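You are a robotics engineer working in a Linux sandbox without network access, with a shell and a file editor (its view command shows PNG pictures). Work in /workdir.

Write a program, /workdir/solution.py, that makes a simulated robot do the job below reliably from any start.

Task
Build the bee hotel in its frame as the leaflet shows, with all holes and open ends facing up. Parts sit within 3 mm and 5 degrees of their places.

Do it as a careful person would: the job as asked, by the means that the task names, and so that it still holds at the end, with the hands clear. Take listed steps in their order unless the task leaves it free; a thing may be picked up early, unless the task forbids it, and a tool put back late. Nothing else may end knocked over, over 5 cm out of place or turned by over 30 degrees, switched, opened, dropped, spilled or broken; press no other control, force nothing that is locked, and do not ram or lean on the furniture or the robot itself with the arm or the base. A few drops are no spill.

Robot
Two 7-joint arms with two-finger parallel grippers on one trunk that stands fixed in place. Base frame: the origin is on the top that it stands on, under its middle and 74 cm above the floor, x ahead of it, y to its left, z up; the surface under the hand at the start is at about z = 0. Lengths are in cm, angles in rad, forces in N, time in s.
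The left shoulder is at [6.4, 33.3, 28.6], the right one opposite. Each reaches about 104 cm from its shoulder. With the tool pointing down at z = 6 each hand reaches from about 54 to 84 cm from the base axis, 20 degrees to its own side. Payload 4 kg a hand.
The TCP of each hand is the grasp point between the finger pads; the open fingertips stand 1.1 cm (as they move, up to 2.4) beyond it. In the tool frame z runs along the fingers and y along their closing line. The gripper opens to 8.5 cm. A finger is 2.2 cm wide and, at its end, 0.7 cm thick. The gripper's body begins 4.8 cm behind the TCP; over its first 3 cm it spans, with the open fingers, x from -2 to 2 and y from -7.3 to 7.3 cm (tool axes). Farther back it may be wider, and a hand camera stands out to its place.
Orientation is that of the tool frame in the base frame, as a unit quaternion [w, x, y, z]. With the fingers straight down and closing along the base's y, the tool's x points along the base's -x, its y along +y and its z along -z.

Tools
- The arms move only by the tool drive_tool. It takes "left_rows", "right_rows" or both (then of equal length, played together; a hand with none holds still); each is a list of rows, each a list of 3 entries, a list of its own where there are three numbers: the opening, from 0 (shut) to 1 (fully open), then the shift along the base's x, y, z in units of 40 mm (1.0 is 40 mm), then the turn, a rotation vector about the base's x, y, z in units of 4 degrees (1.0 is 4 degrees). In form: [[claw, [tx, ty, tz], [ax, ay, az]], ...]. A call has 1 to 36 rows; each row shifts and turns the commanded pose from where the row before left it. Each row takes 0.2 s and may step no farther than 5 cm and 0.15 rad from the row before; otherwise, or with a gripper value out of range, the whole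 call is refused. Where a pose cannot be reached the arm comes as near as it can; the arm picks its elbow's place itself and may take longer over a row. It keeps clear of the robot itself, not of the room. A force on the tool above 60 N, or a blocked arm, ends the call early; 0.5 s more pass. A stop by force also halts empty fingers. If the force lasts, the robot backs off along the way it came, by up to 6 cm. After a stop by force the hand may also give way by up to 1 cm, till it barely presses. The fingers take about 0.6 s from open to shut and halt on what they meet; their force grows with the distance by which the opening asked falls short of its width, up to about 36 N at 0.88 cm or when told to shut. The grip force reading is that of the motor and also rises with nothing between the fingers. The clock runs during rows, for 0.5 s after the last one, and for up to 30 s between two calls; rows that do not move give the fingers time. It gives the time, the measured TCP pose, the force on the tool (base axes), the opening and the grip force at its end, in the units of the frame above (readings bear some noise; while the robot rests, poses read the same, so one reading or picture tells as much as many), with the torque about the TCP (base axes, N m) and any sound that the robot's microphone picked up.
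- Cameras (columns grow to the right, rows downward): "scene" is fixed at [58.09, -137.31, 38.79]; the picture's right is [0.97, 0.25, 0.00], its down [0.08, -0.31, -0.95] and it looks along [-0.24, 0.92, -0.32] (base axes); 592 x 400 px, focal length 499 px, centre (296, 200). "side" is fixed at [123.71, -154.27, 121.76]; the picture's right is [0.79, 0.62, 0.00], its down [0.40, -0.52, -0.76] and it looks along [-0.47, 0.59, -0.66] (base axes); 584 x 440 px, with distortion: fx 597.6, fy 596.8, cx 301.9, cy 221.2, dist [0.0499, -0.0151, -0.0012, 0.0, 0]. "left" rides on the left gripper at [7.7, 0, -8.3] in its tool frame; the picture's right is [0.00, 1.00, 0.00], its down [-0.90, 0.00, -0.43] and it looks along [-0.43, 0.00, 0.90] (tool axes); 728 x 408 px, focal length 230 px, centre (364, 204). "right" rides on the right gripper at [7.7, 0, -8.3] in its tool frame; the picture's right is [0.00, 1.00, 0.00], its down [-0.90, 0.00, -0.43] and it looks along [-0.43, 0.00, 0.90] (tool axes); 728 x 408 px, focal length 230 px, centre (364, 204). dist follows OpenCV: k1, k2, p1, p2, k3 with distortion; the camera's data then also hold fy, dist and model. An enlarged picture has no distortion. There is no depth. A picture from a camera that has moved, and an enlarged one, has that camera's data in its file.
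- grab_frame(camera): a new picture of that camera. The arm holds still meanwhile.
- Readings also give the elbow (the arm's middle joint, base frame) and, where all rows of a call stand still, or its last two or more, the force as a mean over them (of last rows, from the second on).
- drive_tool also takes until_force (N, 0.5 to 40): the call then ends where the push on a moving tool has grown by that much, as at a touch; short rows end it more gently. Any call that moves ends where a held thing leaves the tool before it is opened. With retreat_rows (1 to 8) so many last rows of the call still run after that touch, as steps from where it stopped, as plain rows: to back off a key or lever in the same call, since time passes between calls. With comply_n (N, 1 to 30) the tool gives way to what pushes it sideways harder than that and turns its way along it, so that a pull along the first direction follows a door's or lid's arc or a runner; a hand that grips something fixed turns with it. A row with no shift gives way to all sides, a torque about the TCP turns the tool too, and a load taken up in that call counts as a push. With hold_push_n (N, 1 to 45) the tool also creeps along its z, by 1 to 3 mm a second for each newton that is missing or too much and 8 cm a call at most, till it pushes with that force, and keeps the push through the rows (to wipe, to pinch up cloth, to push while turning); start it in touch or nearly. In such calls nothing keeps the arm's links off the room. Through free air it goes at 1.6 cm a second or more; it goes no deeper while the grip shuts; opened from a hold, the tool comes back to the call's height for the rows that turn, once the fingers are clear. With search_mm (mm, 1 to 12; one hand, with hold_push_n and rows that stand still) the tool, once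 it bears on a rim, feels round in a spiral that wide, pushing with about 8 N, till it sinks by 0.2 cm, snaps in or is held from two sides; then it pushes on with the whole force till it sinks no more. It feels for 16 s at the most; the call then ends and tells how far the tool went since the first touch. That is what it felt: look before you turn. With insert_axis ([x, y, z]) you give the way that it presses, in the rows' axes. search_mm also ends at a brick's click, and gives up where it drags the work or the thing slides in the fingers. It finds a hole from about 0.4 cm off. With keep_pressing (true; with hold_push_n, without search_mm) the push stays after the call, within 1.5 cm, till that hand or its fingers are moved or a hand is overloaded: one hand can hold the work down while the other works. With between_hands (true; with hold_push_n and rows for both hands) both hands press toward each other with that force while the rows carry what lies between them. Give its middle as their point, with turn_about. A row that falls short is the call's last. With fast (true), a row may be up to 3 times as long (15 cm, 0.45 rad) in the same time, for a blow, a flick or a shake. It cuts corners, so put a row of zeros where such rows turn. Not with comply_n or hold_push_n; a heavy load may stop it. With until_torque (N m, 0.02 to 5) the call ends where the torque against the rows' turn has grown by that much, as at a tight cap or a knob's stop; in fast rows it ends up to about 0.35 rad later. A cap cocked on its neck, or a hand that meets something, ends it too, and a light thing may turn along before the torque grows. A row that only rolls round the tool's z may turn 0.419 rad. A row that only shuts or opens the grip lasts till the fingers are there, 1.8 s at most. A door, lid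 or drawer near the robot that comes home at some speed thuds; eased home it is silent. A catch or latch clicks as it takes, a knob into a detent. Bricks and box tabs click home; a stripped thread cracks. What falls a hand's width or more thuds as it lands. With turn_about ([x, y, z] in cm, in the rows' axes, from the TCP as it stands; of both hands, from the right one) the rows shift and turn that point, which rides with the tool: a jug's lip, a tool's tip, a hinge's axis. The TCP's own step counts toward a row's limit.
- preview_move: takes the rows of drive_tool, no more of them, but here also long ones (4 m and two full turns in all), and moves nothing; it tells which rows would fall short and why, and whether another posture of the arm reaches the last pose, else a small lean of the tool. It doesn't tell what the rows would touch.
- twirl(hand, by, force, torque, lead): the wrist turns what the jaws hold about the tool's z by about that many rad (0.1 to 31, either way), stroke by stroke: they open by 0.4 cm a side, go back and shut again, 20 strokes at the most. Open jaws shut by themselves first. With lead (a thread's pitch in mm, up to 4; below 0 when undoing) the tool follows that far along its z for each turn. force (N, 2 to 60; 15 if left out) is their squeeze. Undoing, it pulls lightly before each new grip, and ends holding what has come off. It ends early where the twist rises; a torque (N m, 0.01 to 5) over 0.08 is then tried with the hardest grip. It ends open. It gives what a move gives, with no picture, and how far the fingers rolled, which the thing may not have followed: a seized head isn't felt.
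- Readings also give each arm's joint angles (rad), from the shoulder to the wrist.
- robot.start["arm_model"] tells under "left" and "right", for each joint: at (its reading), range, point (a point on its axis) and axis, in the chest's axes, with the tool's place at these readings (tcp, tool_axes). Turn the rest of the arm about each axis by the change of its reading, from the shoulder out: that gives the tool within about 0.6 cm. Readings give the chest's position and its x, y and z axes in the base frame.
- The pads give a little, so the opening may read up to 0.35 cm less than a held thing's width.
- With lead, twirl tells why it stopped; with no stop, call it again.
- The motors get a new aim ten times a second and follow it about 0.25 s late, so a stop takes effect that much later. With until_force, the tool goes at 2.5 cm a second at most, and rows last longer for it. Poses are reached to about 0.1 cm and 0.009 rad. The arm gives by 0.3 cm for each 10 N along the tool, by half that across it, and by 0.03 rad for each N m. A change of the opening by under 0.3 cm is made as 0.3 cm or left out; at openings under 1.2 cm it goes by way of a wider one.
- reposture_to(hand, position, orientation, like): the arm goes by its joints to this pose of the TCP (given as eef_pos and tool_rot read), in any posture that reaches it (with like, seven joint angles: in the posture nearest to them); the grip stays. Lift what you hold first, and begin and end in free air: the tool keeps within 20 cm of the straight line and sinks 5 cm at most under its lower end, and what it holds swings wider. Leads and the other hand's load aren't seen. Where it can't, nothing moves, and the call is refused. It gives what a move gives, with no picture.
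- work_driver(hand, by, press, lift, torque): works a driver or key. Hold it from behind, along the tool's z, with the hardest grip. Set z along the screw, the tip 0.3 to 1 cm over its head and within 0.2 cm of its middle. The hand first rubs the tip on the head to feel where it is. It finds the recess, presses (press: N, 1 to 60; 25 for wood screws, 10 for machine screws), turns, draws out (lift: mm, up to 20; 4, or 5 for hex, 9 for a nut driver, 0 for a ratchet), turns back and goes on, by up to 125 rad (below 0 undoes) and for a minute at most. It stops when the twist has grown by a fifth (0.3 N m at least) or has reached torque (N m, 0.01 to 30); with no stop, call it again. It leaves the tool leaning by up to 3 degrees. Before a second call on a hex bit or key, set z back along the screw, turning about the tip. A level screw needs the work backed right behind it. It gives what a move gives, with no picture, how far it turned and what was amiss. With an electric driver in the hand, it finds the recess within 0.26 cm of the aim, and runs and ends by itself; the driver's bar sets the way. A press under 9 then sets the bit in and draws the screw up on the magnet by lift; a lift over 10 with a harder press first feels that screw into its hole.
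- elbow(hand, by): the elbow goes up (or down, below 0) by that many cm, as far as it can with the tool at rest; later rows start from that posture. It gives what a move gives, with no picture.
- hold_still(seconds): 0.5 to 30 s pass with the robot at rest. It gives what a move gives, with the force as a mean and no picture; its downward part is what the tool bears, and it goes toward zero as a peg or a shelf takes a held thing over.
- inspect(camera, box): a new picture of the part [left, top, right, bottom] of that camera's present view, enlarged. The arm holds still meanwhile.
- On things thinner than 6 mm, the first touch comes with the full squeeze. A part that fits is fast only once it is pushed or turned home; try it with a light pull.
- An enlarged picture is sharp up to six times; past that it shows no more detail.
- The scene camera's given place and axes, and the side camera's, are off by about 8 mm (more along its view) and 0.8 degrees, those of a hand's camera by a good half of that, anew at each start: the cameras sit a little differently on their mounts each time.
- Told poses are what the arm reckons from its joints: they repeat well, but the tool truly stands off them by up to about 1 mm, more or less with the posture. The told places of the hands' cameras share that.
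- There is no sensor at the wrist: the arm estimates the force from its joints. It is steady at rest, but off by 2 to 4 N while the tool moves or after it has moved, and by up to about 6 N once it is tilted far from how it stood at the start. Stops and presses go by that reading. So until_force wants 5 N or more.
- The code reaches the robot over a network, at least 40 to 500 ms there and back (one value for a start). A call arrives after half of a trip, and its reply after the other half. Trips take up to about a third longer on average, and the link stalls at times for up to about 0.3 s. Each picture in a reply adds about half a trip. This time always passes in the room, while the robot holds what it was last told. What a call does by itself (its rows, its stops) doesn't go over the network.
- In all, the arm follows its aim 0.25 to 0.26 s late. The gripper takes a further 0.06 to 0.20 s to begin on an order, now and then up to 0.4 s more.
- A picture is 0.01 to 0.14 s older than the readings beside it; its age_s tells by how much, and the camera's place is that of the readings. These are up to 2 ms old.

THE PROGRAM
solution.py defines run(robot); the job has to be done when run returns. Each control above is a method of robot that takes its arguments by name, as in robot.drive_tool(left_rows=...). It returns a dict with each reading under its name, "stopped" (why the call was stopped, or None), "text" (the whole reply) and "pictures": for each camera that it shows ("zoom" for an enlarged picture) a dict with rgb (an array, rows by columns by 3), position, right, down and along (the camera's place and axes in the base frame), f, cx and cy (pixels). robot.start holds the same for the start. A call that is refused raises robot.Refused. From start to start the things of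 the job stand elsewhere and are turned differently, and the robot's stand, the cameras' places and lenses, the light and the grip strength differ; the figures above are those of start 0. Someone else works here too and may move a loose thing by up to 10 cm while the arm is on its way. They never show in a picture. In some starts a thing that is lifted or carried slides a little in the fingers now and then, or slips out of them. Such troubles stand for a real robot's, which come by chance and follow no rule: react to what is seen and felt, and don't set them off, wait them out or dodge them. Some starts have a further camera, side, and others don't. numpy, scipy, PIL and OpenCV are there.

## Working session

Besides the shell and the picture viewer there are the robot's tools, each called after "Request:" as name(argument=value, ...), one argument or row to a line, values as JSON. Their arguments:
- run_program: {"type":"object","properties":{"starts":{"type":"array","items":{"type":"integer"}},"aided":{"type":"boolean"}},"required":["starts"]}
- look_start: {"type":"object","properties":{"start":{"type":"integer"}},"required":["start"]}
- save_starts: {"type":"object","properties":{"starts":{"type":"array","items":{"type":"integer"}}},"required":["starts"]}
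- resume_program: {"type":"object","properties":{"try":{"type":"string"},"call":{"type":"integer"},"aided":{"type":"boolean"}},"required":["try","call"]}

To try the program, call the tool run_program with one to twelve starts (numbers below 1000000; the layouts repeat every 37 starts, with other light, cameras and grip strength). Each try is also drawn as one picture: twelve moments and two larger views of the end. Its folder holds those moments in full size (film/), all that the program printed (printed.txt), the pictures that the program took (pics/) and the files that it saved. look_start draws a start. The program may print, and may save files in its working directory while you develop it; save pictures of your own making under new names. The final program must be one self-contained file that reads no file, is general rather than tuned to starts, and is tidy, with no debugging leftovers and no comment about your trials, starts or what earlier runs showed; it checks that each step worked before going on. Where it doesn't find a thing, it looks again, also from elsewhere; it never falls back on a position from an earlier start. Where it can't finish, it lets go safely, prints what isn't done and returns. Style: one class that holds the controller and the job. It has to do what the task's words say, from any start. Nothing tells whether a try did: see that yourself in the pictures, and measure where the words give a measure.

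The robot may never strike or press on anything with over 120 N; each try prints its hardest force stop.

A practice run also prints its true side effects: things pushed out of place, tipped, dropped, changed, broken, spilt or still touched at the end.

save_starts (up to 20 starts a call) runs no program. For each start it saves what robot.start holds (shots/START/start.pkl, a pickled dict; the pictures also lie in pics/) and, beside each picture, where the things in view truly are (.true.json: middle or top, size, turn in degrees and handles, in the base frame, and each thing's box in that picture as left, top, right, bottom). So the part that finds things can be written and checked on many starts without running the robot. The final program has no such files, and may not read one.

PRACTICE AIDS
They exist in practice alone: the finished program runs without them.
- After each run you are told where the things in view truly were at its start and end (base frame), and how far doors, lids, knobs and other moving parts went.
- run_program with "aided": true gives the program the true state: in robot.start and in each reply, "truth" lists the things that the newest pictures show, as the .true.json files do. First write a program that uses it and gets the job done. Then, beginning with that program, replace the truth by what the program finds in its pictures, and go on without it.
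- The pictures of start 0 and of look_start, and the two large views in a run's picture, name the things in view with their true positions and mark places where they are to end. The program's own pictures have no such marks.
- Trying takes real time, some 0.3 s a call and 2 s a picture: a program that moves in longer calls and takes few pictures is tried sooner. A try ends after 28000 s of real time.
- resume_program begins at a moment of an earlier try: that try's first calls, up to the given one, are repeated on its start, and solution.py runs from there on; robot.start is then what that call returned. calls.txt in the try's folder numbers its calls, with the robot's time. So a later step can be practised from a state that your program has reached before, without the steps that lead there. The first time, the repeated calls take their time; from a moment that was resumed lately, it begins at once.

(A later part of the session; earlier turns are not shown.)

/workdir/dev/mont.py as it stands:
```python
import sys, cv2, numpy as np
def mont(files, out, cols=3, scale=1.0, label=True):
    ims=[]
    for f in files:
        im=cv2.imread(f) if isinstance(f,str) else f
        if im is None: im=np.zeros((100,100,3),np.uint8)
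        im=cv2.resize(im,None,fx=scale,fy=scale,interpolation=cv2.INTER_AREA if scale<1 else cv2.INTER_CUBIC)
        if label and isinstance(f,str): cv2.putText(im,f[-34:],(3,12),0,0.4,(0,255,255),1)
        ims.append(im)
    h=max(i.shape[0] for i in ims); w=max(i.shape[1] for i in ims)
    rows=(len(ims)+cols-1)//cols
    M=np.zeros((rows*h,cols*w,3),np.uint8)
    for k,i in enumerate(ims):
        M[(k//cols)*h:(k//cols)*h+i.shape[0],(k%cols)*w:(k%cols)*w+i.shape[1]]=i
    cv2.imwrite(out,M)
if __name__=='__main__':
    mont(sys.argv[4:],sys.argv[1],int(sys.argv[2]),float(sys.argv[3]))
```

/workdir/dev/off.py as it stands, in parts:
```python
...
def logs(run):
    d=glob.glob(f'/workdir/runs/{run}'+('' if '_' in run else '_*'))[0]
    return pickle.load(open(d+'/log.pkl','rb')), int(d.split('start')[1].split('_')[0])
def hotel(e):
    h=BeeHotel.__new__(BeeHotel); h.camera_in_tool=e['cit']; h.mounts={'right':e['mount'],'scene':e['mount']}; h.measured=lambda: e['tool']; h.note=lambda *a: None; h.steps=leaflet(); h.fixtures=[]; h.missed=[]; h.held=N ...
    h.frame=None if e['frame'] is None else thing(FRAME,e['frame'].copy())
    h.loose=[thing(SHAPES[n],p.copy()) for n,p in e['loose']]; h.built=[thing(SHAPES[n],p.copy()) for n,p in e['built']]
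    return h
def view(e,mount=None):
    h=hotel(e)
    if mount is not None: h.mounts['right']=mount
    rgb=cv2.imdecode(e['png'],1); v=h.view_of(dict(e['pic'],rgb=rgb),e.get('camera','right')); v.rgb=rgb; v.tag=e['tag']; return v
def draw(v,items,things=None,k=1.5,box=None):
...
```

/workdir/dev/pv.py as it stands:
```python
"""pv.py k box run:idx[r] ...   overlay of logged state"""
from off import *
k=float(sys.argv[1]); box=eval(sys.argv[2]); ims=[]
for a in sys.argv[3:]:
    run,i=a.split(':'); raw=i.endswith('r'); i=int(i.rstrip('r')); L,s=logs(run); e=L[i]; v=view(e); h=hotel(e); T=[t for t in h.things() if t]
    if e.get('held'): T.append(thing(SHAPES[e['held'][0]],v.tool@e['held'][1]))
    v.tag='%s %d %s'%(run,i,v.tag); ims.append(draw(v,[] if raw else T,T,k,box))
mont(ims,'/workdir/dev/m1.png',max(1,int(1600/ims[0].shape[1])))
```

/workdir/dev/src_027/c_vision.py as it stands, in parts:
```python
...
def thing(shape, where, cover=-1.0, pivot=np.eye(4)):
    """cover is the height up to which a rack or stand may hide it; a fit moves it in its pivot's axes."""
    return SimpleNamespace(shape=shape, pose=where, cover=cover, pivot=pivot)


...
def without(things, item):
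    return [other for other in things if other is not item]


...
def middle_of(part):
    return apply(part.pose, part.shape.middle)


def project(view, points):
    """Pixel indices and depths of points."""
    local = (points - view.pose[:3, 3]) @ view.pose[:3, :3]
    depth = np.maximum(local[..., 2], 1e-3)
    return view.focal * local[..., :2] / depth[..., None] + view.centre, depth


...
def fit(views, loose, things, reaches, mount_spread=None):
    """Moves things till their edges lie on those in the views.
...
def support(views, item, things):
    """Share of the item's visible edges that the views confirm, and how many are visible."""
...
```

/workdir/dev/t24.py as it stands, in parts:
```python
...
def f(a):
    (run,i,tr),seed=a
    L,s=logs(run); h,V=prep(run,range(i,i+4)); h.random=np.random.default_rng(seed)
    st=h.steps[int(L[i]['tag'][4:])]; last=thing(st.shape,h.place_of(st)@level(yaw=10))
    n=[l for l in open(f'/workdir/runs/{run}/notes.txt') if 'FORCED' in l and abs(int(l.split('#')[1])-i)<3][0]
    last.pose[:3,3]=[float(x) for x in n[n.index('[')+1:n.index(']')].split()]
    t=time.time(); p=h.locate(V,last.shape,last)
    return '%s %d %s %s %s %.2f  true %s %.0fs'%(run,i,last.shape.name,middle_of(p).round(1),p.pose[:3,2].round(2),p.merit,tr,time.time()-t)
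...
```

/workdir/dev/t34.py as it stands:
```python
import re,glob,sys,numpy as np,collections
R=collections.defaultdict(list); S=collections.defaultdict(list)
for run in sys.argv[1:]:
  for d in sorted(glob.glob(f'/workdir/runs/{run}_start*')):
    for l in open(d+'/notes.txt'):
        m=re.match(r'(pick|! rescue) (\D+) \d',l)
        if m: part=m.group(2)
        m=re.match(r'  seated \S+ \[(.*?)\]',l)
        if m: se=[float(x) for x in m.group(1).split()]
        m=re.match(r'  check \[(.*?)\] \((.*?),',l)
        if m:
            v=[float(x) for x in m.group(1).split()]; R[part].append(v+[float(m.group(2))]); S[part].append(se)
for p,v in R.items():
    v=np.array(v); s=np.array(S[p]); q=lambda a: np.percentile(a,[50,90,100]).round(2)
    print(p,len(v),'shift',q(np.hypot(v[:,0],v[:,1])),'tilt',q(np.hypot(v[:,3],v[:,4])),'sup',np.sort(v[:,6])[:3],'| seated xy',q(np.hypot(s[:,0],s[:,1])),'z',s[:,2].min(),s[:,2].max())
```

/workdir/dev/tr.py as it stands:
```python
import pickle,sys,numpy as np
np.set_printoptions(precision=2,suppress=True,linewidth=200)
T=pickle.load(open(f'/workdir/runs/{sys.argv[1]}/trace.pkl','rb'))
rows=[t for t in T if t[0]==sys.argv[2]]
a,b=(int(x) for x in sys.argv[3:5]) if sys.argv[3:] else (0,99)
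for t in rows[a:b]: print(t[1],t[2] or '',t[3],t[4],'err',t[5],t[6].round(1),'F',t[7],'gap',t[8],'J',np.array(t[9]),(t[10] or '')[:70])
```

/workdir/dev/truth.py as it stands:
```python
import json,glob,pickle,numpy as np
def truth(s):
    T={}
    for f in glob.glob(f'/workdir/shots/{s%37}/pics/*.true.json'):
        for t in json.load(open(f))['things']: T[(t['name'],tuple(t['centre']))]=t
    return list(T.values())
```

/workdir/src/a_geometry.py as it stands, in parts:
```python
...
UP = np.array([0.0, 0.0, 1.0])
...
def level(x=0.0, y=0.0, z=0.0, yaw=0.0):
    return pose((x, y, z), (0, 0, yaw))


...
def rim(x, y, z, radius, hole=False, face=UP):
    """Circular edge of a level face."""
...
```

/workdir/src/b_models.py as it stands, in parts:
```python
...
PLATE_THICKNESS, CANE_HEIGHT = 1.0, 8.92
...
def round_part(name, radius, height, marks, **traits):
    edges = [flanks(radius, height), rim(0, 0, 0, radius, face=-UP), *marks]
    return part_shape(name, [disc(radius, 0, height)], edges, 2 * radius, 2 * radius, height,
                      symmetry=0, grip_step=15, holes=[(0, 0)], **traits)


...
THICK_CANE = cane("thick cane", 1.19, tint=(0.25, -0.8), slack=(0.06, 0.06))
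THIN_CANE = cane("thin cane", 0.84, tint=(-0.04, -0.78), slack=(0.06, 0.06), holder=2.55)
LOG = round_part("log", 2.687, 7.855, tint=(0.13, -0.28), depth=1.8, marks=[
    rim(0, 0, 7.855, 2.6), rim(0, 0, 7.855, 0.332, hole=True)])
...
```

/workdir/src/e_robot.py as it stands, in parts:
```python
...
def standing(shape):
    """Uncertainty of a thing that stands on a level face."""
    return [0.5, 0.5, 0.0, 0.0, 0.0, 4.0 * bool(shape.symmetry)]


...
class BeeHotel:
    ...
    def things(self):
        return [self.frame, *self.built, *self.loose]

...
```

Request:
run_program(
  starts=[87,88,89,92],
)

```text
start 87: the program ran to its end; ended at 1198 s after 602 calls; force stops 0; side effects: none; picture: runs/029_start87/film.png
truly, at the start (base frame, cm): grooved shelf board middle [41.5, -79.0, 3.6], turned 90.0 degrees; plain shelf board middle [36.5, -79.0, 3.6], turned 90.0 degrees; divider board middle [46.5, -83.7, 3.6], turned 90.0 degrees; drilled block middle [23.3, -26.4, 3.7], turned 81.0 degrees; roof board middle [31.5, -79.0, 5.0], turned 90.0 degrees; divider board middle [46.5, -74.3, 3.6], turned 90.0 degrees; drilled block middle [56.0, -24.3, 3.7], turned -13.0 degrees; roof board middle [26.5, -79.0, 5.0], turned 90.0 degrees; lacewing block middle [56.8, -9.3, 3.7], turned -56.0 degrees; cane plate middle [55.7, -81.7, 1.7], turned 99.0 degrees; thick bamboo cane middle [48.0, -26.7, 4.5], turned 32.0 degrees; thin bamboo cane middle [29.0, -29.5, 4.5], turned 90.0 degrees; thin bamboo cane middle [35.0, -23.7, 4.5], turned 90.0 degrees; thick bamboo cane middle [14.6, -23.4, 4.5], turned 177.0 degrees; thick bamboo cane middle [42.2, -28.9, 4.5], turned 51.0 degrees; thin bamboo cane middle [29.0, -17.9, 4.5], turned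 90.0 degrees
truly, at the end (base frame, cm): grooved shelf board middle [46.5, -49.0, 4.2], turned 90.0 degrees; plain shelf board middle [37.9, -49.0, 4.2], turned 90.0 degrees; divider board middle [49.4, -46.0, 4.2], turned -180.0 degrees; drilled block middle [49.4, -43.1, 4.9], turned 91.0 degrees; roof board middle [33.1, -55.4, 5.6], turned 125.0 degrees; divider board middle [49.5, -51.9, 4.2], turned -180.0 degrees; drilled block middle [49.5, -54.9, 4.9], turned -90.0 degrees; roof board middle [33.1, -42.6, 5.6], turned -125.0 degrees; lacewing block middle [49.5, -49.0, 4.9], turned -90.0 degrees; cane plate middle [42.3, -49.0, 7.3], turned 90.0 degrees; thick bamboo cane middle [44.2, -46.2, 5.7], turned -74.0 degrees; thin bamboo cane middle [40.5, -46.2, 5.7], turned -15.0 degrees; thin bamboo cane middle [44.2, -51.9, 5.7], turned -15.0 degrees; thick bamboo cane middle [44.2, -55.2, 5.7], turned 161.0 degrees; thick bamboo cane middle [40.5, -51.8, 5.7], turned -24.0 degrees; thin bamboo cane middle [40.5, -55.3, 5.7], turned 14.0 degrees
The bee hotel is built.

start 88: the program ran to its end; ended at 1272 s after 698 calls; force stops 0; side effects: none; picture: runs/029_start88/film.png
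truly, at the start (base frame, cm): grooved shelf board middle [31.5, -84.0, 3.6], turned 90.0 degrees; plain shelf board middle [26.5, -84.0, 3.6], turned 90.0 degrees; divider board middle [36.5, -88.7, 3.6], turned 90.0 degrees; drilled block middle [37.3, -35.3, 3.7], turned 121.0 degrees; roof board middle [21.5, -84.0, 5.0], turned 90.0 degrees; divider board middle [36.5, -79.3, 3.6], turned 90.0 degrees; drilled block middle [36.3, -24.8, 3.7], turned -127.0 degrees; roof board middle [16.5, -84.0, 5.0], turned 90.0 degrees; lacewing block middle [19.3, -7.9, 3.7], turned -112.0 degrees; cane plate middle [44.0, -80.8, 1.7], turned 92.0 degrees; thick bamboo cane middle [12.9, -37.3, 4.5], turned 100.0 degrees; thin bamboo cane middle [19.0, -34.5, 4.5], turned 90.0 degrees; thin bamboo cane middle [25.0, -28.7, 4.5], turned 90.0 degrees; thick bamboo cane middle [4.9, -41.0, 4.5], turned -43.0 degrees; thick bamboo cane middle [48.8, -39.2, 4.5], turned -155.0 degrees; thin bamboo cane middle [19.0, -22.9, 4.5], turned 90.0 degrees
truly, at the end (base frame, cm): grooved shelf board middle [36.2, -54.0, 4.2], turned 91.0 degrees; plain shelf board middle [27.6, -54.1, 4.2], turned 91.0 degrees; divider board middle [39.1, -50.9, 4.2], turned -178.0 degrees; drilled block middle [39.3, -59.8, 4.9], turned 92.0 degrees; roof board middle [23.0, -60.7, 5.6], turned 126.0 degrees; divider board middle [39.2, -56.8, 4.2], turned -179.0 degrees; drilled block middle [39.0, -48.1, 4.9], turned -88.0 degrees; roof board middle [22.7, -47.9, 5.6], turned -124.0 degrees; lacewing block middle [39.1, -53.9, 4.9], turned 92.0 degrees; cane plate middle [32.0, -54.2, 7.3], turned 91.0 degrees; thick bamboo cane middle [33.7, -51.3, 5.7], turned 41.0 degrees; thin bamboo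 cane middle [33.7, -47.8, 5.7], turned 1.0 degrees; thin bamboo cane middle [34.0, -56.8, 5.7], turned -13.0 degrees; thick bamboo cane middle [34.0, -60.4, 5.7], turned 3.0 degrees; thick bamboo cane middle [30.2, -56.9, 5.7], turned 147.0 degrees; thin bamboo cane middle [30.4, -60.5, 5.7], turned -44.0 degrees
The bee hotel is built.

start 89: the program ran to its end; ended at 1160 s after 615 calls; force stops 0; side effects: none; picture: runs/029_start89/film.png
truly, at the start (base frame, cm): grooved shelf board middle [36.5, -74.0, 3.6], turned 90.0 degrees; plain shelf board middle [31.5, -74.0, 3.6], turned 90.0 degrees; divider board middle [41.5, -78.7, 3.6], turned 90.0 degrees; drilled block middle [43.7, -20.1, 3.7], turned -36.0 degrees; roof board middle [26.5, -74.0, 5.0], turned 90.0 degrees; divider board middle [41.5, -69.3, 3.6], turned 90.0 degrees; drilled block middle [35.6, -6.2, 3.7], turned -83.0 degrees; roof board middle [21.5, -74.0, 5.0], turned 90.0 degrees; lacewing block middle [40.3, 5.6, 3.7], turned -99.0 degrees; cane plate middle [51.4, -77.6, 1.7], turned 97.0 degrees; thick bamboo cane middle [17.0, -19.9, 4.5], turned -129.0 degrees; thin bamboo cane middle [24.0, -24.5, 4.5], turned 90.0 degrees; thin bamboo cane middle [30.0, -18.7, 4.5], turned 90.0 degrees; thick bamboo cane middle [19.4, -5.2, 4.5], turned -61.0 degrees; thick bamboo cane middle [16.5, -41.7, 4.5], turned 151.0 degrees; thin bamboo cane middle [24.0, -12.9, 4.5], turned 90.0 degrees
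truly, at the end (base frame, cm): grooved shelf board middle [41.2, -44.1, 4.2], turned 90.0 degrees; plain shelf board middle [32.6, -44.0, 4.2], turned 90.0 degrees; divider board middle [44.2, -41.1, 4.2], turned 180.0 degrees; drilled block middle [44.2, -49.8, 4.9], turned -90.0 degrees; roof board middle [27.9, -50.4, 5.6], turned 125.0 degrees; divider board middle [44.2, -47.0, 4.2], turned 180.0 degrees; drilled block middle [44.2, -38.2, 4.9], turned -91.0 degrees; roof board middle [27.9, -37.6, 5.6], turned 55.0 degrees; lacewing block middle [44.2, -44.0, 4.9], turned 89.0 degrees; cane plate middle [36.8, -44.1, 7.3], turned 90.0 degrees; thick bamboo cane middle [38.6, -41.3, 5.7], turned 99.0 degrees; thin bamboo cane middle [38.6, -37.8, 5.7], turned 105.0 degrees; thin bamboo cane middle [34.9, -41.3, 5.7], turned -30.0 degrees; thick bamboo cane middle [34.9, -46.9, 5.7], turned 164.0 degrees; thick bamboo cane middle [38.6, -50.4, 5.7], turned -134.0 degrees; thin bamboo cane middle [38.6, -46.9, 5.7], turned -45.0 degrees
The bee hotel is built.

start 92: the program ran to its end; ended at 1468 s after 670 calls; force stops 0; side effects: none; picture: runs/029_start92/film.png
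truly, at the start (base frame, cm): grooved shelf board middle [41.5, -79.0, 3.6], turned 90.0 degrees; plain shelf board middle [36.5, -79.0, 3.6], turned 90.0 degrees; divider board middle [46.5, -83.7, 3.6], turned 90.0 degrees; drilled block middle [41.8, -30.8, 3.7], turned 10.0 degrees; roof board middle [31.5, -79.0, 5.0], turned 90.0 degrees; divider board middle [46.5, -74.3, 3.6], turned 90.0 degrees; drilled block middle [49.7, -29.1, 3.7], turned 95.0 degrees; roof board middle [26.5, -79.0, 5.0], turned 90.0 degrees; lacewing block middle [54.3, -13.7, 3.7], turned -51.0 degrees; cane plate middle [56.0, -75.4, 1.7], turned -86.0 degrees; thick bamboo cane middle [40.9, 1.0, 4.5], turned -9.0 degrees; thin bamboo cane middle [29.0, -29.5, 4.5], turned 90.0 degrees; thin bamboo cane middle [35.0, -23.7, 4.5], turned 90.0 degrees; thick bamboo cane middle [43.0, -7.9, 4.5], turned -74.0 degrees; thick bamboo cane middle [53.3, -22.6, 4.5], turned -13.0 degrees; thin bamboo cane middle [29.0, -17.9, 4.5], turned 90.0 degrees
truly, at the end (base frame, cm): grooved shelf board middle [46.2, -49.1, 4.2], turned 90.0 degrees; plain shelf board middle [37.6, -49.1, 4.2], turned 90.0 degrees; divider board middle [49.3, -46.1, 4.2], turned -180.0 degrees; drilled block middle [49.2, -55.0, 4.9], turned -90.0 degrees; roof board middle [32.9, -55.5, 5.6], turned 125.0 degrees; divider board middle [49.3, -52.0, 4.2], turned 180.0 degrees; drilled block middle [49.2, -43.2, 4.9], turned 90.0 degrees; roof board middle [32.9, -42.6, 5.6], turned -125.0 degrees; lacewing block middle [49.2, -49.0, 4.9], turned -90.0 degrees; cane plate middle [42.0, -49.1, 7.3], turned -90.0 degrees; thick bamboo cane middle [40.2, -42.8, 5.7], turned -54.0 degrees; thin bamboo cane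 middle [40.1, -46.3, 5.7], turned -12.0 degrees; thin bamboo cane middle [43.8, -51.9, 5.7], turned -15.0 degrees; thick bamboo cane middle [43.8, -46.3, 5.7], turned 166.0 degrees; thick bamboo cane middle [40.1, -51.9, 5.7], turned -103.0 degrees; thin bamboo cane middle [40.1, -55.4, 5.7], turned 14.0 degrees
the plain shelf slipped out of the fingers; looking for it
the drilled block slipped out of the fingers; looking for it
The bee hotel is built.
```

```bash
cd /workdir/dev; python3 rep.py 029 | cut -c1-110 | grep -v "(0.[67][0-9],[0-9]*) (0.[89][0-9],[0-9]*) #" | head -70; python3 t34.py 029 | cut -c1-140 | sed -n '4,5p;7,9p'; grep -h "^scene" ../runs/029*/notes.txt
```

```text
##### 87
0  entry 0.80 [ 0.01 -0.1 -0.1 -0.15 0.23 0.18] #20
7  seen cane plate [-0.03 0. -0.05] (0.73,256) #111
11  in hand [ 0.52 0.06 -0.33 -0.63 3.59 0.28] (0.86,86) (0.87,69) #163
11  in hand [ 0.55 0.02 -0.3 -0.44 4.89 0.21] (0.93,86) (0.98,57) #167
12  in hand [-0.39 -0.03 0.07 -0.08 -1.53 -0. ] (0.82,70) (0.78,53) #174
14  in hand [-0.08 -0.11 -0.02 0.52 -0.35 0. ] (0.72,68) (0.77,62) #204
##### 88
0  entry 0.80 [-0.03 -0.01 -0.1 -0.28 0.02 -0.06] #20
0  entry 0.74 [-0.07 0.05 -0.16 -0.13 -0.09 -0.03] #24
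6  in hand [-0.24 -0.04 1.16 0.49 -0.02 0.15] (0.92,144) (0.92,162) SLID #102
13  check [-0.02 -0.01 -0. 1.91 0.37 0. ] (0.74,43) #202
14  in hand [-0.61 -0.03 0.41 0.22 -1.89 -0.06] (0.86,65) (0.75,59) SLID #206
14  in hand [-0.1 -0.02 0.02 0.26 -0.56 -0.08] (0.79,63) (0.89,64) SLID #208
15  seen thin cane [ 0. -0.01 -0. ] (0.73,59) #220
16  seen log [-0.12 0.08 -0. ] (0.69,119) #235
18 ! align blocked #268
18  in hand [ -2.79 0.02 -0.94 0.44 -22.28 -0.26] (0.68,46) (0.81,124) SLID #270
18 ! align blocked #270
18  in hand [ -3.74 -0. -2.39 0.4 -41.8 0.03] (0.92,51) (0.86,138) SLID #272
18 ! align blocked #272
18  in hand [ -5.06 -0. -3.07 0.26 -49.15 0.15] (0.85,50) (0.95,131) SLID #274
18 ! align blocked #274
18 ! align blocked #276
18  in hand [ -4.21 -0.04 -3.18 0.11 -49.96 0.18] (0.85,42) (0.88,130) SLID #278
18 ! align blocked #278
18 ! align blocked #280
18 ! align blocked #282
18 ! align blocked #284
18 ! set down [ 34. -33. 0.] [0. 0. 1.] [ 28.37 2.51 6.74 72.55 -50.16 15.93] #286
18 ! down 0.66 [-0.04 -0.1 -0.02 -0.12 0.3 -0.26] #290
##### 89
1  in hand [-0.12 -0.07 -0.14 -0.13 0.4 -0.4 ] (0.55,111) (1.00,144) #29
1  in hand [-0.07 -0.04 -0.11 -0.17 0.28 -0.3 ] (0.83,76) (0.99,156) SLID #31
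6  in hand [ 0.63 -0.01 1.07 0.05 -1.35 -0.56] (0.98,138) (0.91,158) SLID #96
13  in hand [ 0.13 -0.07 -0.07 0. -0.04 -0. ] (0.69,67) (0.68,58) #191
14  in hand [ 0.14 -0.08 -0.03 0.05 -0.05 0. ] (0.72,67) (0.71,68) #206
16  seen log [-0.14 -0.17 0. ] (0.62,119) #235
16  seen log [0.04 0.03 0. ] (0.73,119) #236
16  in hand [ 0.09 -0.05 -0. 0.26 0.05 0. ] (0.74,119) (0.69,82) #238
16  check [ 0.03 -0.04 0.1 0.34 0.26 0. ] (0.67,93) #249
18 ! unwind [ 1.01 0.78 1.87 2.43 -0.78 1.12 -0.82] #273
##### 92
1  lost in path of 11 foot [ 37.77 -48.98 3.01] #37
1 LOST OST [ 37.74 -48.93   9.58] #37
1 ! found in place #41
4  lost in path of 28 foot [ 43.91 -35.07 7.96] #71
4 LOST OST [ 43.93 -35.04  15.01] #71
4 ! rescue drilled block 10.78 [ 41.45 -36. 2.93] [ 30.04 -3.31 8.23 154.6 13.38 -8.42] #75
4 ! set down [ 19.3 -60. 2.41] [1. 0. 0.] [ 33.7 -53.16 5.85 53.61 -16.53 12.18] #79
4 ! down 0.73 [ 0.04 -0.03 0.11 -0.3 0.14 -0.43] #83
4 ! rescue drilled block 3.52 [ 19.34 -60.03 2.41] [ 33.2 -54.51 5.07 54.5 -32.58 23.21] #83
4 ! set down [ 25. -61. 0.] [0. 0. 1.] [ 35.87 -53.27 6.05 218.41 -30.38 38.85] #87
4 ! down 0.66 [ 0.06 -0.05 0.06 -0.03 0.45 0.17] #91
14  in hand [ 0.03 -0.07 -0.1 0.1 -0.55 0. ] (0.88,68) (0.74,38) SLID #227
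15  in hand [-0.19 -0.04 -0.04 -0.01 -2.1 0. ] (0.98,59) (0.69,26) SLID #254
16  gone log [ 0.17 -0. -0. ] (0.06,119) #256
16  seen log [ 0.02 0.07 -0. ] (0.74,119) #265
drilled block 8 shift [0.06 0.1  0.1 ] tilt [0.13 0.22 0.22] sup [0.79 0.82 0.83] | seated xy [0.05 0.09 0.12] z 1.12 1.28
lacewing block 4 shift [0.06 0.09 0.1 ] tilt [0.13 0.16 0.17] sup [0.91 0.96 0.97] | seated xy [0.05 0.06 0.06] z 1.15 1.27
thick cane 16 shift [0.03 0.05 0.06] tilt [1.19 1.47 1.64] sup [0.81 0.83 0.89] | seated xy [0.05 0.09 0.11] z -0.19 0.02
thin cane 16 shift [0.02 0.06 0.08] tilt [1.54 1.88 1.95] sup [0.74 0.8  0.8 ] | seated xy [0.06 0.11 0.13] z -0.26 0.1
log 4 shift [0.06 0.09 0.1 ] tilt [0.76 1.14 1.16] sup [0.67 0.78 0.84] | seated xy [0.03 0.1  0.12] z -0.06 0.0
scene [-0.36  0.04  0.34 -0.8   0.39  0.65] (0.94,8) #12
scene [-1.11 -0.16 -0.77 -0.31 -0.18  0.29] (0.95,15) #12
scene [ 0.49  0.39 -1.16  0.41 -0.05  0.53] (0.96,14) #12
scene [ 0.59  0.09 -0.93 -0.46 -0.35  0.69] (0.96,17) #12
```

```bash
cd /workdir/dev; awk '/== step 18/,/#272/' ../runs/029_start88/notes.txt | cut -c1-130; python3 tr.py 029_start88 step18 0 22 | cut -c1-190; python3 pv.py 1.3 None 029_start88:267 029_start88:268 029_start88:269 029_start88:270
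```

```text
== step 18 t 1097.00 #258
pick roof board 7.11 [ 16.41 -84.14   0.6 ] [ 52.14 -78.48   8.9  168.32  -0.61  -2.94] #258
  seen roof board [0.05 0.16 0.08] (0.99,118) #259
  seen roof board [ 0.   -0.02  0.05] (1.00,110) #260
    gap 0.99 #260
  way [(59, 4.9), (5, 11.2), (9, 11.2)] #260
    across (0.92,583) #262
    in hand [-0.07 -0.02  0.04  0.25 -0.12  0.09] (0.93,96) (0.86,147)  #262
    across (0.86,583) #264
    in hand [ 0.04 -0.01  0.05  0.13  0.34  0.25] (0.96,98) (0.75,149)  #264
    frame [ 43.19 -54.07  -0.02] 0.07 (0.80,388) #265
    across (0.87,556) #266
    in hand [ 0.03 -0.01  0.02  0.22  0.41  0.13] (0.76,98) (0.86,146)  #266
    frame [ 43.19 -54.02   0.01] 0.18 (0.84,345) #267
    across (0.91,546) #268
    in hand [-0.08  0.    0.05  0.22 -0.09  0.2 ] (0.90,106) (0.88,148)  #268
! align blocked #268
    frame [ 42.93 -53.92   0.02] 1.28 (0.79,257) #269
    across (0.87,467) #270
    in hand [ -2.79   0.02  -0.94   0.44 -22.28  -0.26] (0.68,46) (0.81,124) SLID #270
! align blocked #270
    frame [ 42.9  -53.89   0.03] 1.34 (0.85,253) #271
    across (0.88,471) #272
10  1100.3 [16.37, -84.17, 13.69] err [-0.04 -0.08  0.03] [ 0.3 -0.2  0. ] F [0.7, 0.5, 0.6] gap 4.98 J [-1.05  0.67  0.53  1.56 -0.39  0.97  0.12] 
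2 {'until_force': 15} 1101.7 [16.48, -83.9, 12.66] err [ 0.01  0.02 -0.01] [ 0.   0.1 -0.1] F [0.7, 1.3, 1.8] gap 2.17 J [-1.04  0.68  0.53  1.58 -0.4   0.93  0.12] 
8 {'until_force': 12} 1104.1 [16.43, -83.9, 8.89] err [-0.04  0.02 -0.01] [ 0.   0.1 -0.1] F [0.2, 0.2, -0.2] gap 2.17 J [-1.06  0.73  0.5   1.62 -0.43  0.84  0.15] 
2  1105.8 [16.45, -83.91, 8.92] err [-0.02  0.01  0.02] [ 0.   0.1 -0.1] F [0.0, -0.1, -0.4] gap 0.99 J [-1.06  0.73  0.5   1.62 -0.43  0.84  0.15] 
60 {'until_force': 15} 1128.0 [12.93, -54.04, 13.19] err [-0.02  0.03 -0.04] [-0.2  0.1  0. ] F [1.3, 0.1, -0.1] gap 0.99 J [-1.59  0.15 -0.32  2.41  0.01  0.62  2.23] 
8 {'until_force': 15} 1133.6 [15.93, -52.05, 19.58] err [-0.02  0.02  0.04] [-0.2  0.1  0. ] F [1.8, 0.6, -0.1] gap 0.99 J [-1.51 -0.04 -0.34  2.3  -0.07  0.9   2.17] 
9 {'until_force': 15} 1139.7 [22.66, -45.25, 19.56] err [-0.09 -0.02  0.02] [-0.2  0.1  0.1] F [0.8, -0.5, -0.4] gap 0.99 J [-1.29 -0.08 -0.53  2.33 -0.11  0.89  1.79] 
11 {'until_force': 10} 1143.5 [23.01, -47.72, 18.12] err [ 0.04 -0.02  5.22] [-0.3  0.2 -0. ] F [0.1, 1.2, 0.5] gap 0.99 J [-1.28  0.01 -0.51  2.32 -0.05  0.81  1.77] stopped in row 6 (right
7 {'until_force': 20} 1147.3 [23.17, -47.42, 14.24] err [0.2  0.23 1.4 ] [-0.2 -0.1  0.2] F [0.1, 0.3, 1.2] gap 0.99 J [-1.24  0.12 -0.5   2.4   0.01  0.64  1.71] stopped in row 6 (right han
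2  1148.4 [23.18, -47.43, 14.25] err [ 0.01 -0.01  0.01] [0. 0. 0.] F [0.2, 0.4, 0.5] gap 0.99 J [-1.24  0.12 -0.5   2.4   0.01  0.64  1.71] 
4 {'until_force': 20} 1150.7 [23.16, -47.52, 14.11] err [0.76 0.61 1.62] [-12.6   8.6  -0.1] F [2.4, -0.3, 1.9] gap 0.99 J [-1.44  0.17 -0.56  2.38 -0.13  0.67  1.96] stopped in row 2 (right
2  1151.7 [23.15, -47.52, 14.11] err [-0.01  0.   -0.01] [0. 0. 0.] F [0.7, -0.3, 1.5] gap 0.99 J [-1.44  0.17 -0.56  2.38 -0.13  0.66  1.96] 
6 {'until_force': 20} 1153.8 [22.85, -47.74, 13.74] err [0.98 1.22 2.15] [-21.4  15.    0.2] F [1.6, 0.1, 1.5] gap 0.99 J [-1.64  0.28 -0.63  2.35 -0.2   0.72  2.16] stopped in row 3 (right 
3  1155.1 [22.86, -47.75, 14.31] err [ 0.01 -0.01 -0.03] [ 0.2 -0.   0. ] F [0.4, 0.4, -0.2] gap 0.99 J [-1.66  0.26 -0.64  2.34 -0.21  0.75  2.17] 
6 {'until_force': 20} 1157.1 [22.84, -47.79, 14.08] err [0.77 0.8  2.1 ] [-23.7  16.8   0.2] F [0.8, -0.5, 0.2] gap 0.99 J [-1.7   0.32 -0.63  2.32 -0.23  0.78  2.24] stopped in row 2 (right
3  1158.4 [22.79, -47.88, 14.62] err [-0.05 -0.09 -0.03] [0. 0. 0.] F [0.5, 0.0, -0.2] gap 0.99 J [-1.71  0.31 -0.63  2.31 -0.23  0.8   2.24] 
5 {'until_force': 20} 1160.4 [22.8, -47.92, 14.43] err [0.63 0.49 2.42] [-20.4  14.6   0.2] F [0.9, -1.0, 1.8] gap 0.99 J [-1.75  0.37 -0.63  2.29 -0.26  0.83  2.31] stopped in row 2 (right 
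2  1161.4 [22.8, -47.91, 14.44] err [0.   0.01 0.01] [0. 0. 0.] F [0.9, -1.1, 0.4] gap 0.99 J [-1.75  0.36 -0.63  2.29 -0.26  0.83  2.31] 
5 {'until_force': 20} 1163.5 [22.71, -48.01, 14.59] err [0.86 1.08 3.41] [-20.4  13.8   0.1] F [0.0, -0.6, 3.3] gap 0.99 J [-1.77  0.38 -0.63  2.28 -0.26  0.84  2.33] stopped in row 2 (right
2  1164.5 [22.72, -48.0, 14.59] err [0.01 0.01 0.  ] [0. 0. 0.] F [0.4, -1.0, 1.4] gap 0.99 J [-1.77  0.38 -0.63  2.28 -0.26  0.84  2.33] 
5 {'until_force': 20} 1166.6 [22.7, -48.11, 14.71] err [0.86 0.97 3.49] [-19.   13.1   0.2] F [0.4, -0.1, 1.1] gap 0.99 J [-1.78  0.39 -0.63  2.27 -0.26  0.86  2.34] stopped in row 2 (right 
2  1167.6 [22.7, -48.11, 14.71] err [0. 0. 0.] [-0.2  0.1 -0.1] F [0.5, 0.1, 0.1] gap 0.99 J [-1.78  0.39 -0.63  2.27 -0.26  0.86  2.34] 
```

View /workdir/dev/m1.png

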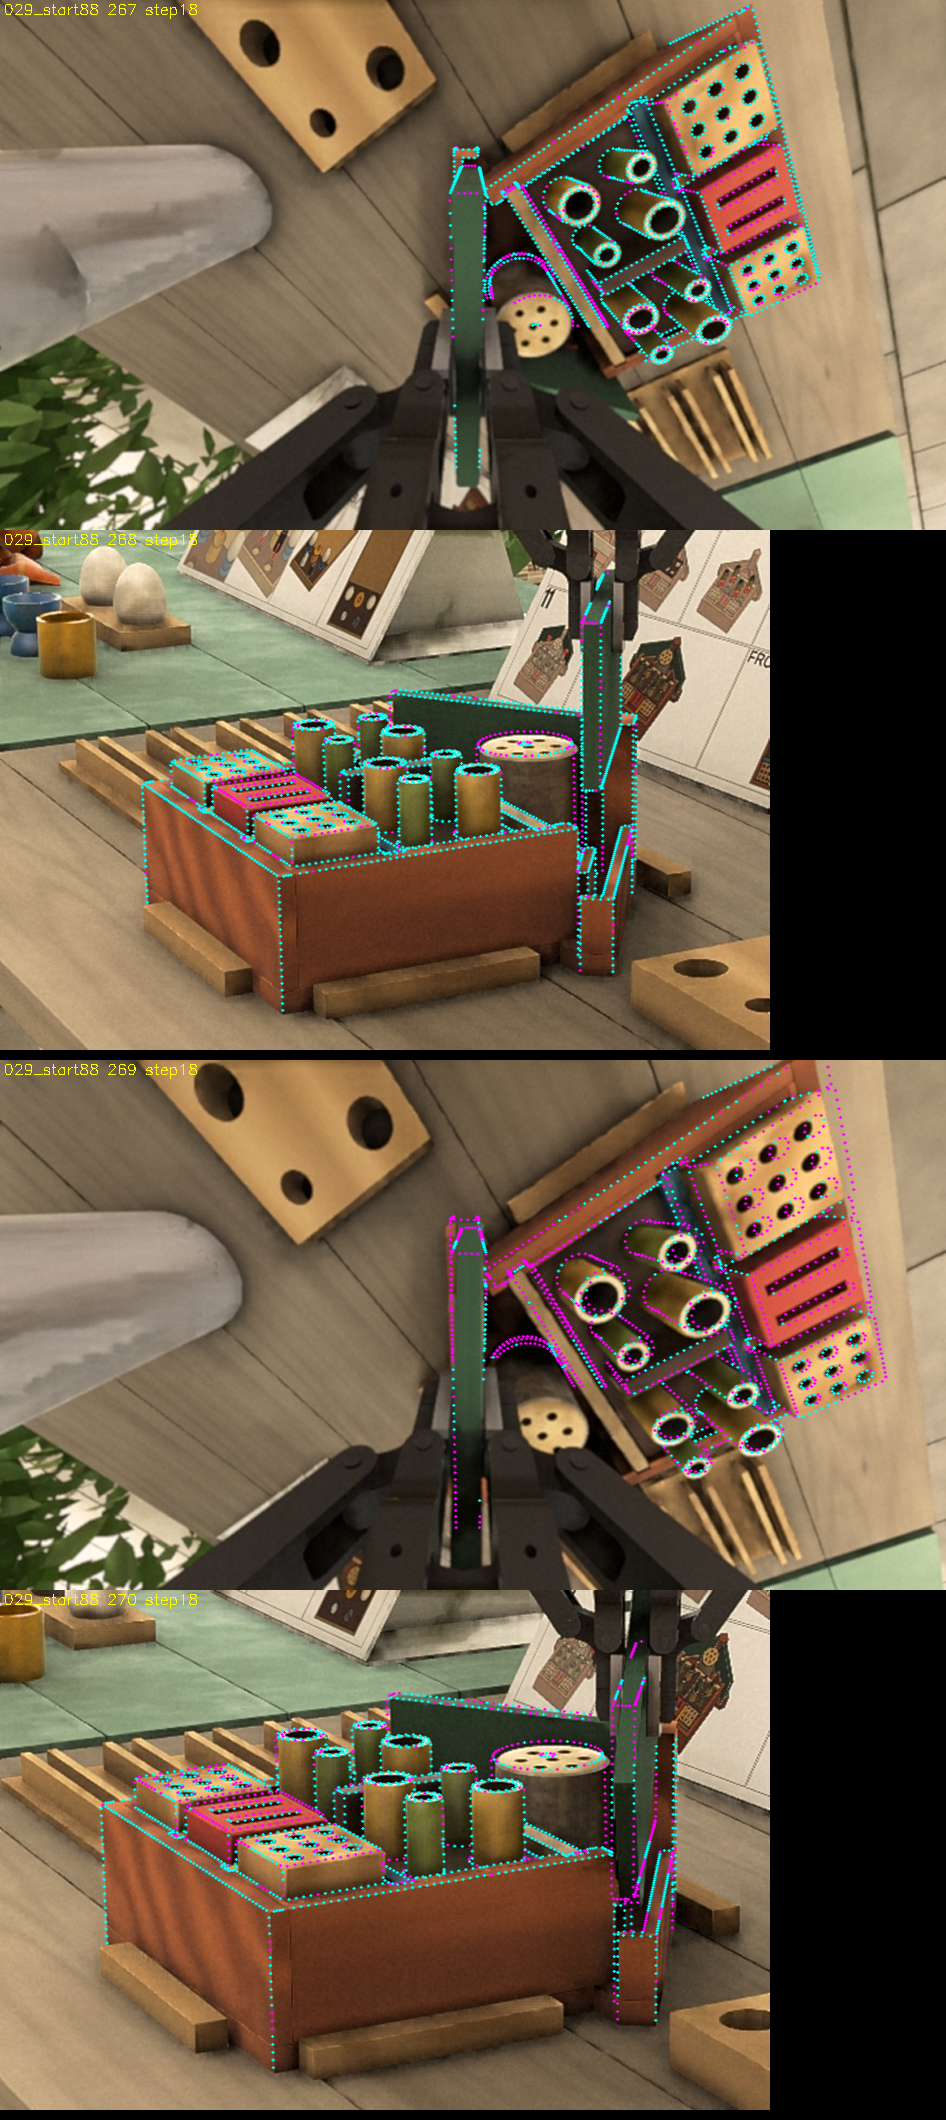

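```bash
cd /workdir/dev; grep -h "seen log\|== step 17" -B0 ../runs/02[479]*/notes.txt | grep log | sed 's/.*(\(.*\),.*/\1/' | sort -n | head -12 | tr '\n' ' '; cat > t36.py <<'EOF'
from off import *
ims=[]
for run,i in (('029_start89',235),('029_start89',236),('029_start89',249),('029_start88',235),('029_start92',265),('029_start92',266)):
    L,s=logs(run); h=hotel(L[i+1]); v=view(L[i]); P=[p for p in h.things() if p.shape is LOG]
    if not P: h=hotel(L[i]); P=[p for p in h.things() if p.shape is LOG]
    p=P[0]; fit([v],[(p,standing(LOG))],h.things(),(0.2,0.12)); u=project(v,middle_of(p)+UP)[0]; v.tag='%.2f'%support([v],p,h.things())[0]
    ims.append(draw(v,[p],h.things(),3.4,(u[0]-70,u[1]-70,u[0]+70,u[1]+70)))
mont(ims,'m1.png',3)
EOF
python3 t36.py
```

```text
0.57 0.62 0.69 0.72 0.73 0.73 0.74 0.74 0.75 0.76 0.79 0.79 
```

View /workdir/dev/m1.png

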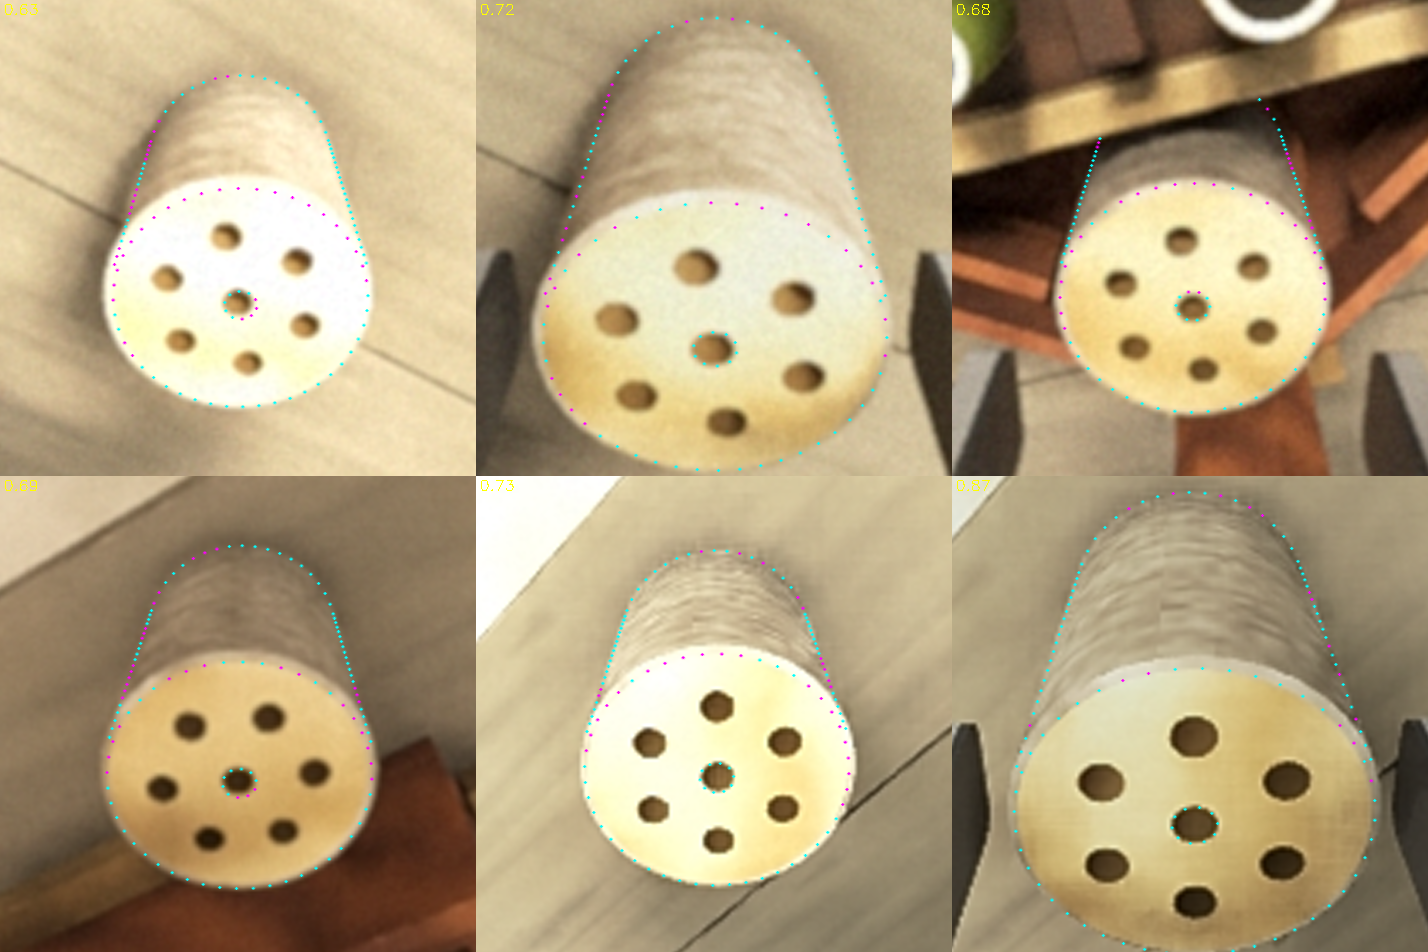

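```bash
cd /workdir/dev; sed -n '/^def rim/,/^def /p;/^def flanks/,/^def /p' ../src/a_geometry.py; cat > t37.py <<'EOF'
from off import *
import re
V=[]
for run in ('029_start87','029_start88','029_start89','029_start92'):
    L,s=logs(run); txt=open(f'/workdir/runs/{run}/notes.txt').read(); blk=txt[txt.index('== step 16'):txt.index('== step 17')]
    idx=[int(m) for m in re.findall(r'(?:seen log|check).*#(\d+)',blk)]+list(range(len(L)-4,len(L),2))
    for i in idx:
        h=hotel(L[min(i+1,len(L)-1)]); P=[p for p in h.things() if p.shape is LOG]
        if not P: h=hotel(L[i]); P=[p for p in h.things() if p.shape is LOG]
        V.append((view(L[i]),P[0].pose,without(h.things(),P[0])))
for r,z in ((2.6,7.855),(2.687,7.855),(2.687,7.8),(2.687,7.75),(2.66,7.8),(2.64,7.8),(2.66,7.77),(2.71,7.8)):
    sh=round_part("log", 2.687, 7.855, tint=(0.13, -0.28), depth=1.8, marks=[rim(0, 0, z, r), rim(0, 0, 7.855, 0.332, hole=True)])
    out=[]
    for v,P,T in V:
        p=thing(sh,level(*P[:3,3])); fit([v],[(p,standing(sh))],T,(0.3,0.2,0.12)); out.append(support([v],p,T)[0])
    print(r,z,np.sort(out)[:5].round(2),np.mean(out).round(3))
EOF
python3 t37.py
```

```text
def rim(x, y, z, radius, hole=False, face=UP):
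    """Circular edge of a level face."""
    angles = np.linspace(0, 360, max(10, int(radius * 18)), endpoint=False)
    outward = np.array([direction(a) for a in angles])
    walls = -outward if hole else outward
    return np.c_[(x, y, z) + radius * outward, np.cross(walls, face), walls,
                 np.tile(np.r_[face, 0.0], (len(angles), 1))]


def flanks(radius, height):
def flanks(radius, height):
    """The two outlines of an upright cylinder: edges without faces, rounded about its axis."""
    return np.array([[0, 0, z, 0, 0, sign, 0, 0, 0, 0, 0, 0, radius]
                     for z in np.arange(0.3, height - 0.2, 0.35) for sign in (1, -1)], float)


def inside(solids, points):
2.6 7.855 [0.47 0.56 0.6  0.62 0.63] 0.717
2.687 7.855 [0.7  0.73 0.76 0.77 0.81] 0.845
2.687 7.8 [0.73 0.74 0.77 0.81 0.82] 0.871
2.687 7.75 [0.72 0.73 0.74 0.76 0.76] 0.863
2.66 7.8 [0.58 0.67 0.69 0.7  0.7 ] 0.83
2.64 7.8 [0.52 0.61 0.63 0.63 0.72] 0.795
2.66 7.77 [0.58 0.65 0.66 0.71 0.75] 0.832
2.71 7.8 [0.75 0.77 0.8  0.81 0.85] 0.883
```

```bash
cd /workdir/dev; cat > t38.py <<'EOF'
from off import *
import re
for shape,R in ((THIN_CANE,0.84),(THICK_CANE,1.19)):
  V=[]
  for run in ('029_start87','029_start88','029_start89','029_start92'):
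    L,s=logs(run); txt=open(f'/workdir/runs/{run}/notes.txt').read()
    for i in [int(m) for m in re.findall(r'seen %s.*#(\d+)'%shape.name,txt)]:
        h=hotel(L[i+1]); h2=hotel(L[i]); v=view(L[i]); P=min([p for p in h.loose+h2.loose if p.shape is shape],key=lambda p:np.linalg.norm((p.pose-v.tool)[:2,3]))
        V.append((v,P.pose,[t for t in h2.things() if np.linalg.norm((t.pose-P.pose)[:2,3])>1]))
  for (dr,dz),(di,dzi) in [((.09,0),(.32,0)),((0,.055),(.32,0)),((.04,.03),(.32,0)),((0,.1),(.32,0)),((.09,0),(.29,0)),((.09,0),(.35,0)),((.04,.03),(.29,0)),((.06,0),(.32,0)),((.06,0),(.29,0))]:
    sh=round_part("c", R, CANE_HEIGHT, marks=[rim(0, 0, CANE_HEIGHT-dz, R-dr), rim(0, 0, CANE_HEIGHT-dzi, R-di, hole=True)])
    out=[]
    for v,P,T in V:
        p=thing(sh,level(*P[:3,3]),shape.holder-.1); fit([v],[(p,standing(sh))],T,(0.3,0.2,0.12)); out.append(support([v],p,T)[0])
    print(shape.name,dr,dz,di,np.sort(out)[:5].round(2),np.mean(out).round(3))
EOF
python3 t38.py;  grep -h "  seen" ../runs/02[479]*/notes.txt | sed 's/  seen \(.*\) \[.*(\(.*\),.*/\2 \1/' | sort -n | awk '{k=$2 $3; if (c[k]++<7) s[k]=s[k] " " $1} END{for(k in s) print k,s[k]}'
```

```text
thin cane 0.09 0 0.32 [0.75 0.81 0.83 0.85 0.87] 0.905
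thin cane 0 0.055 0.32 [0.66 0.7  0.72 0.72 0.74] 0.816
thin cane 0.04 0.03 0.32 [0.73 0.8  0.82 0.83 0.83] 0.895
thin cane 0 0.1 0.32 [0.68 0.7  0.75 0.75 0.75] 0.81
thin cane 0.09 0 0.29 [0.69 0.69 0.73 0.73 0.77] 0.874
thin cane 0.09 0 0.35 [0.78 0.83 0.85 0.85 0.88] 0.909
thin cane 0.04 0.03 0.29 [0.68 0.72 0.75 0.75 0.76] 0.83
thin cane 0.06 0 0.32 [0.75 0.83 0.83 0.86 0.86] 0.908
thin cane 0.06 0 0.29 [0.7  0.7  0.72 0.73 0.78] 0.87
thick cane 0.09 0 0.32 [0.8  0.84 0.89 0.9  0.9 ] 0.945
thick cane 0 0.055 0.32 [0.72 0.79 0.83 0.84 0.85] 0.907
thick cane 0.04 0.03 0.32 [0.79 0.82 0.89 0.89 0.9 ] 0.947
thick cane 0 0.1 0.32 [0.73 0.8  0.81 0.83 0.83] 0.878
thick cane 0.09 0 0.29 [0.8  0.81 0.85 0.85 0.86] 0.925
thick cane 0.09 0 0.35 [0.8  0.87 0.89 0.9  0.91] 0.948
thick cane 0.04 0.03 0.29 [0.78 0.81 0.86 0.87 0.87] 0.917
thick cane 0.06 0 0.32 [0.8  0.85 0.88 0.92 0.92] 0.951
thick cane 0.06 0 0.29 [0.8  0.81 0.85 0.87 0.88] 0.934
log  0.57 0.62 0.69 0.72 0.73 0.73 0.74
divider  0.77 0.81 0.84 0.84 0.86 0.87 0.87
caneplate  0.69 0.72 0.73 0.75 0.79 0.82 0.82
drilledblock  0.75 0.77 0.77 0.77 0.77 0.78 0.83
lacewingblock  0.87 0.89 0.89 0.90 0.90 0.90 0.90
roofboard  0.83 0.83 0.87 0.87 0.87 0.87 0.88
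thincane  0.42 0.43 0.43 0.43 0.45 0.47 0.49
groovedshelf  0.91 0.91 0.92 0.93 0.93 0.94 0.94
thickcane  0.71 0.79 0.81 0.82 0.84 0.85 0.87
plainshelf  0.90 0.90 0.91 0.91 0.92 0.93 0.93
```

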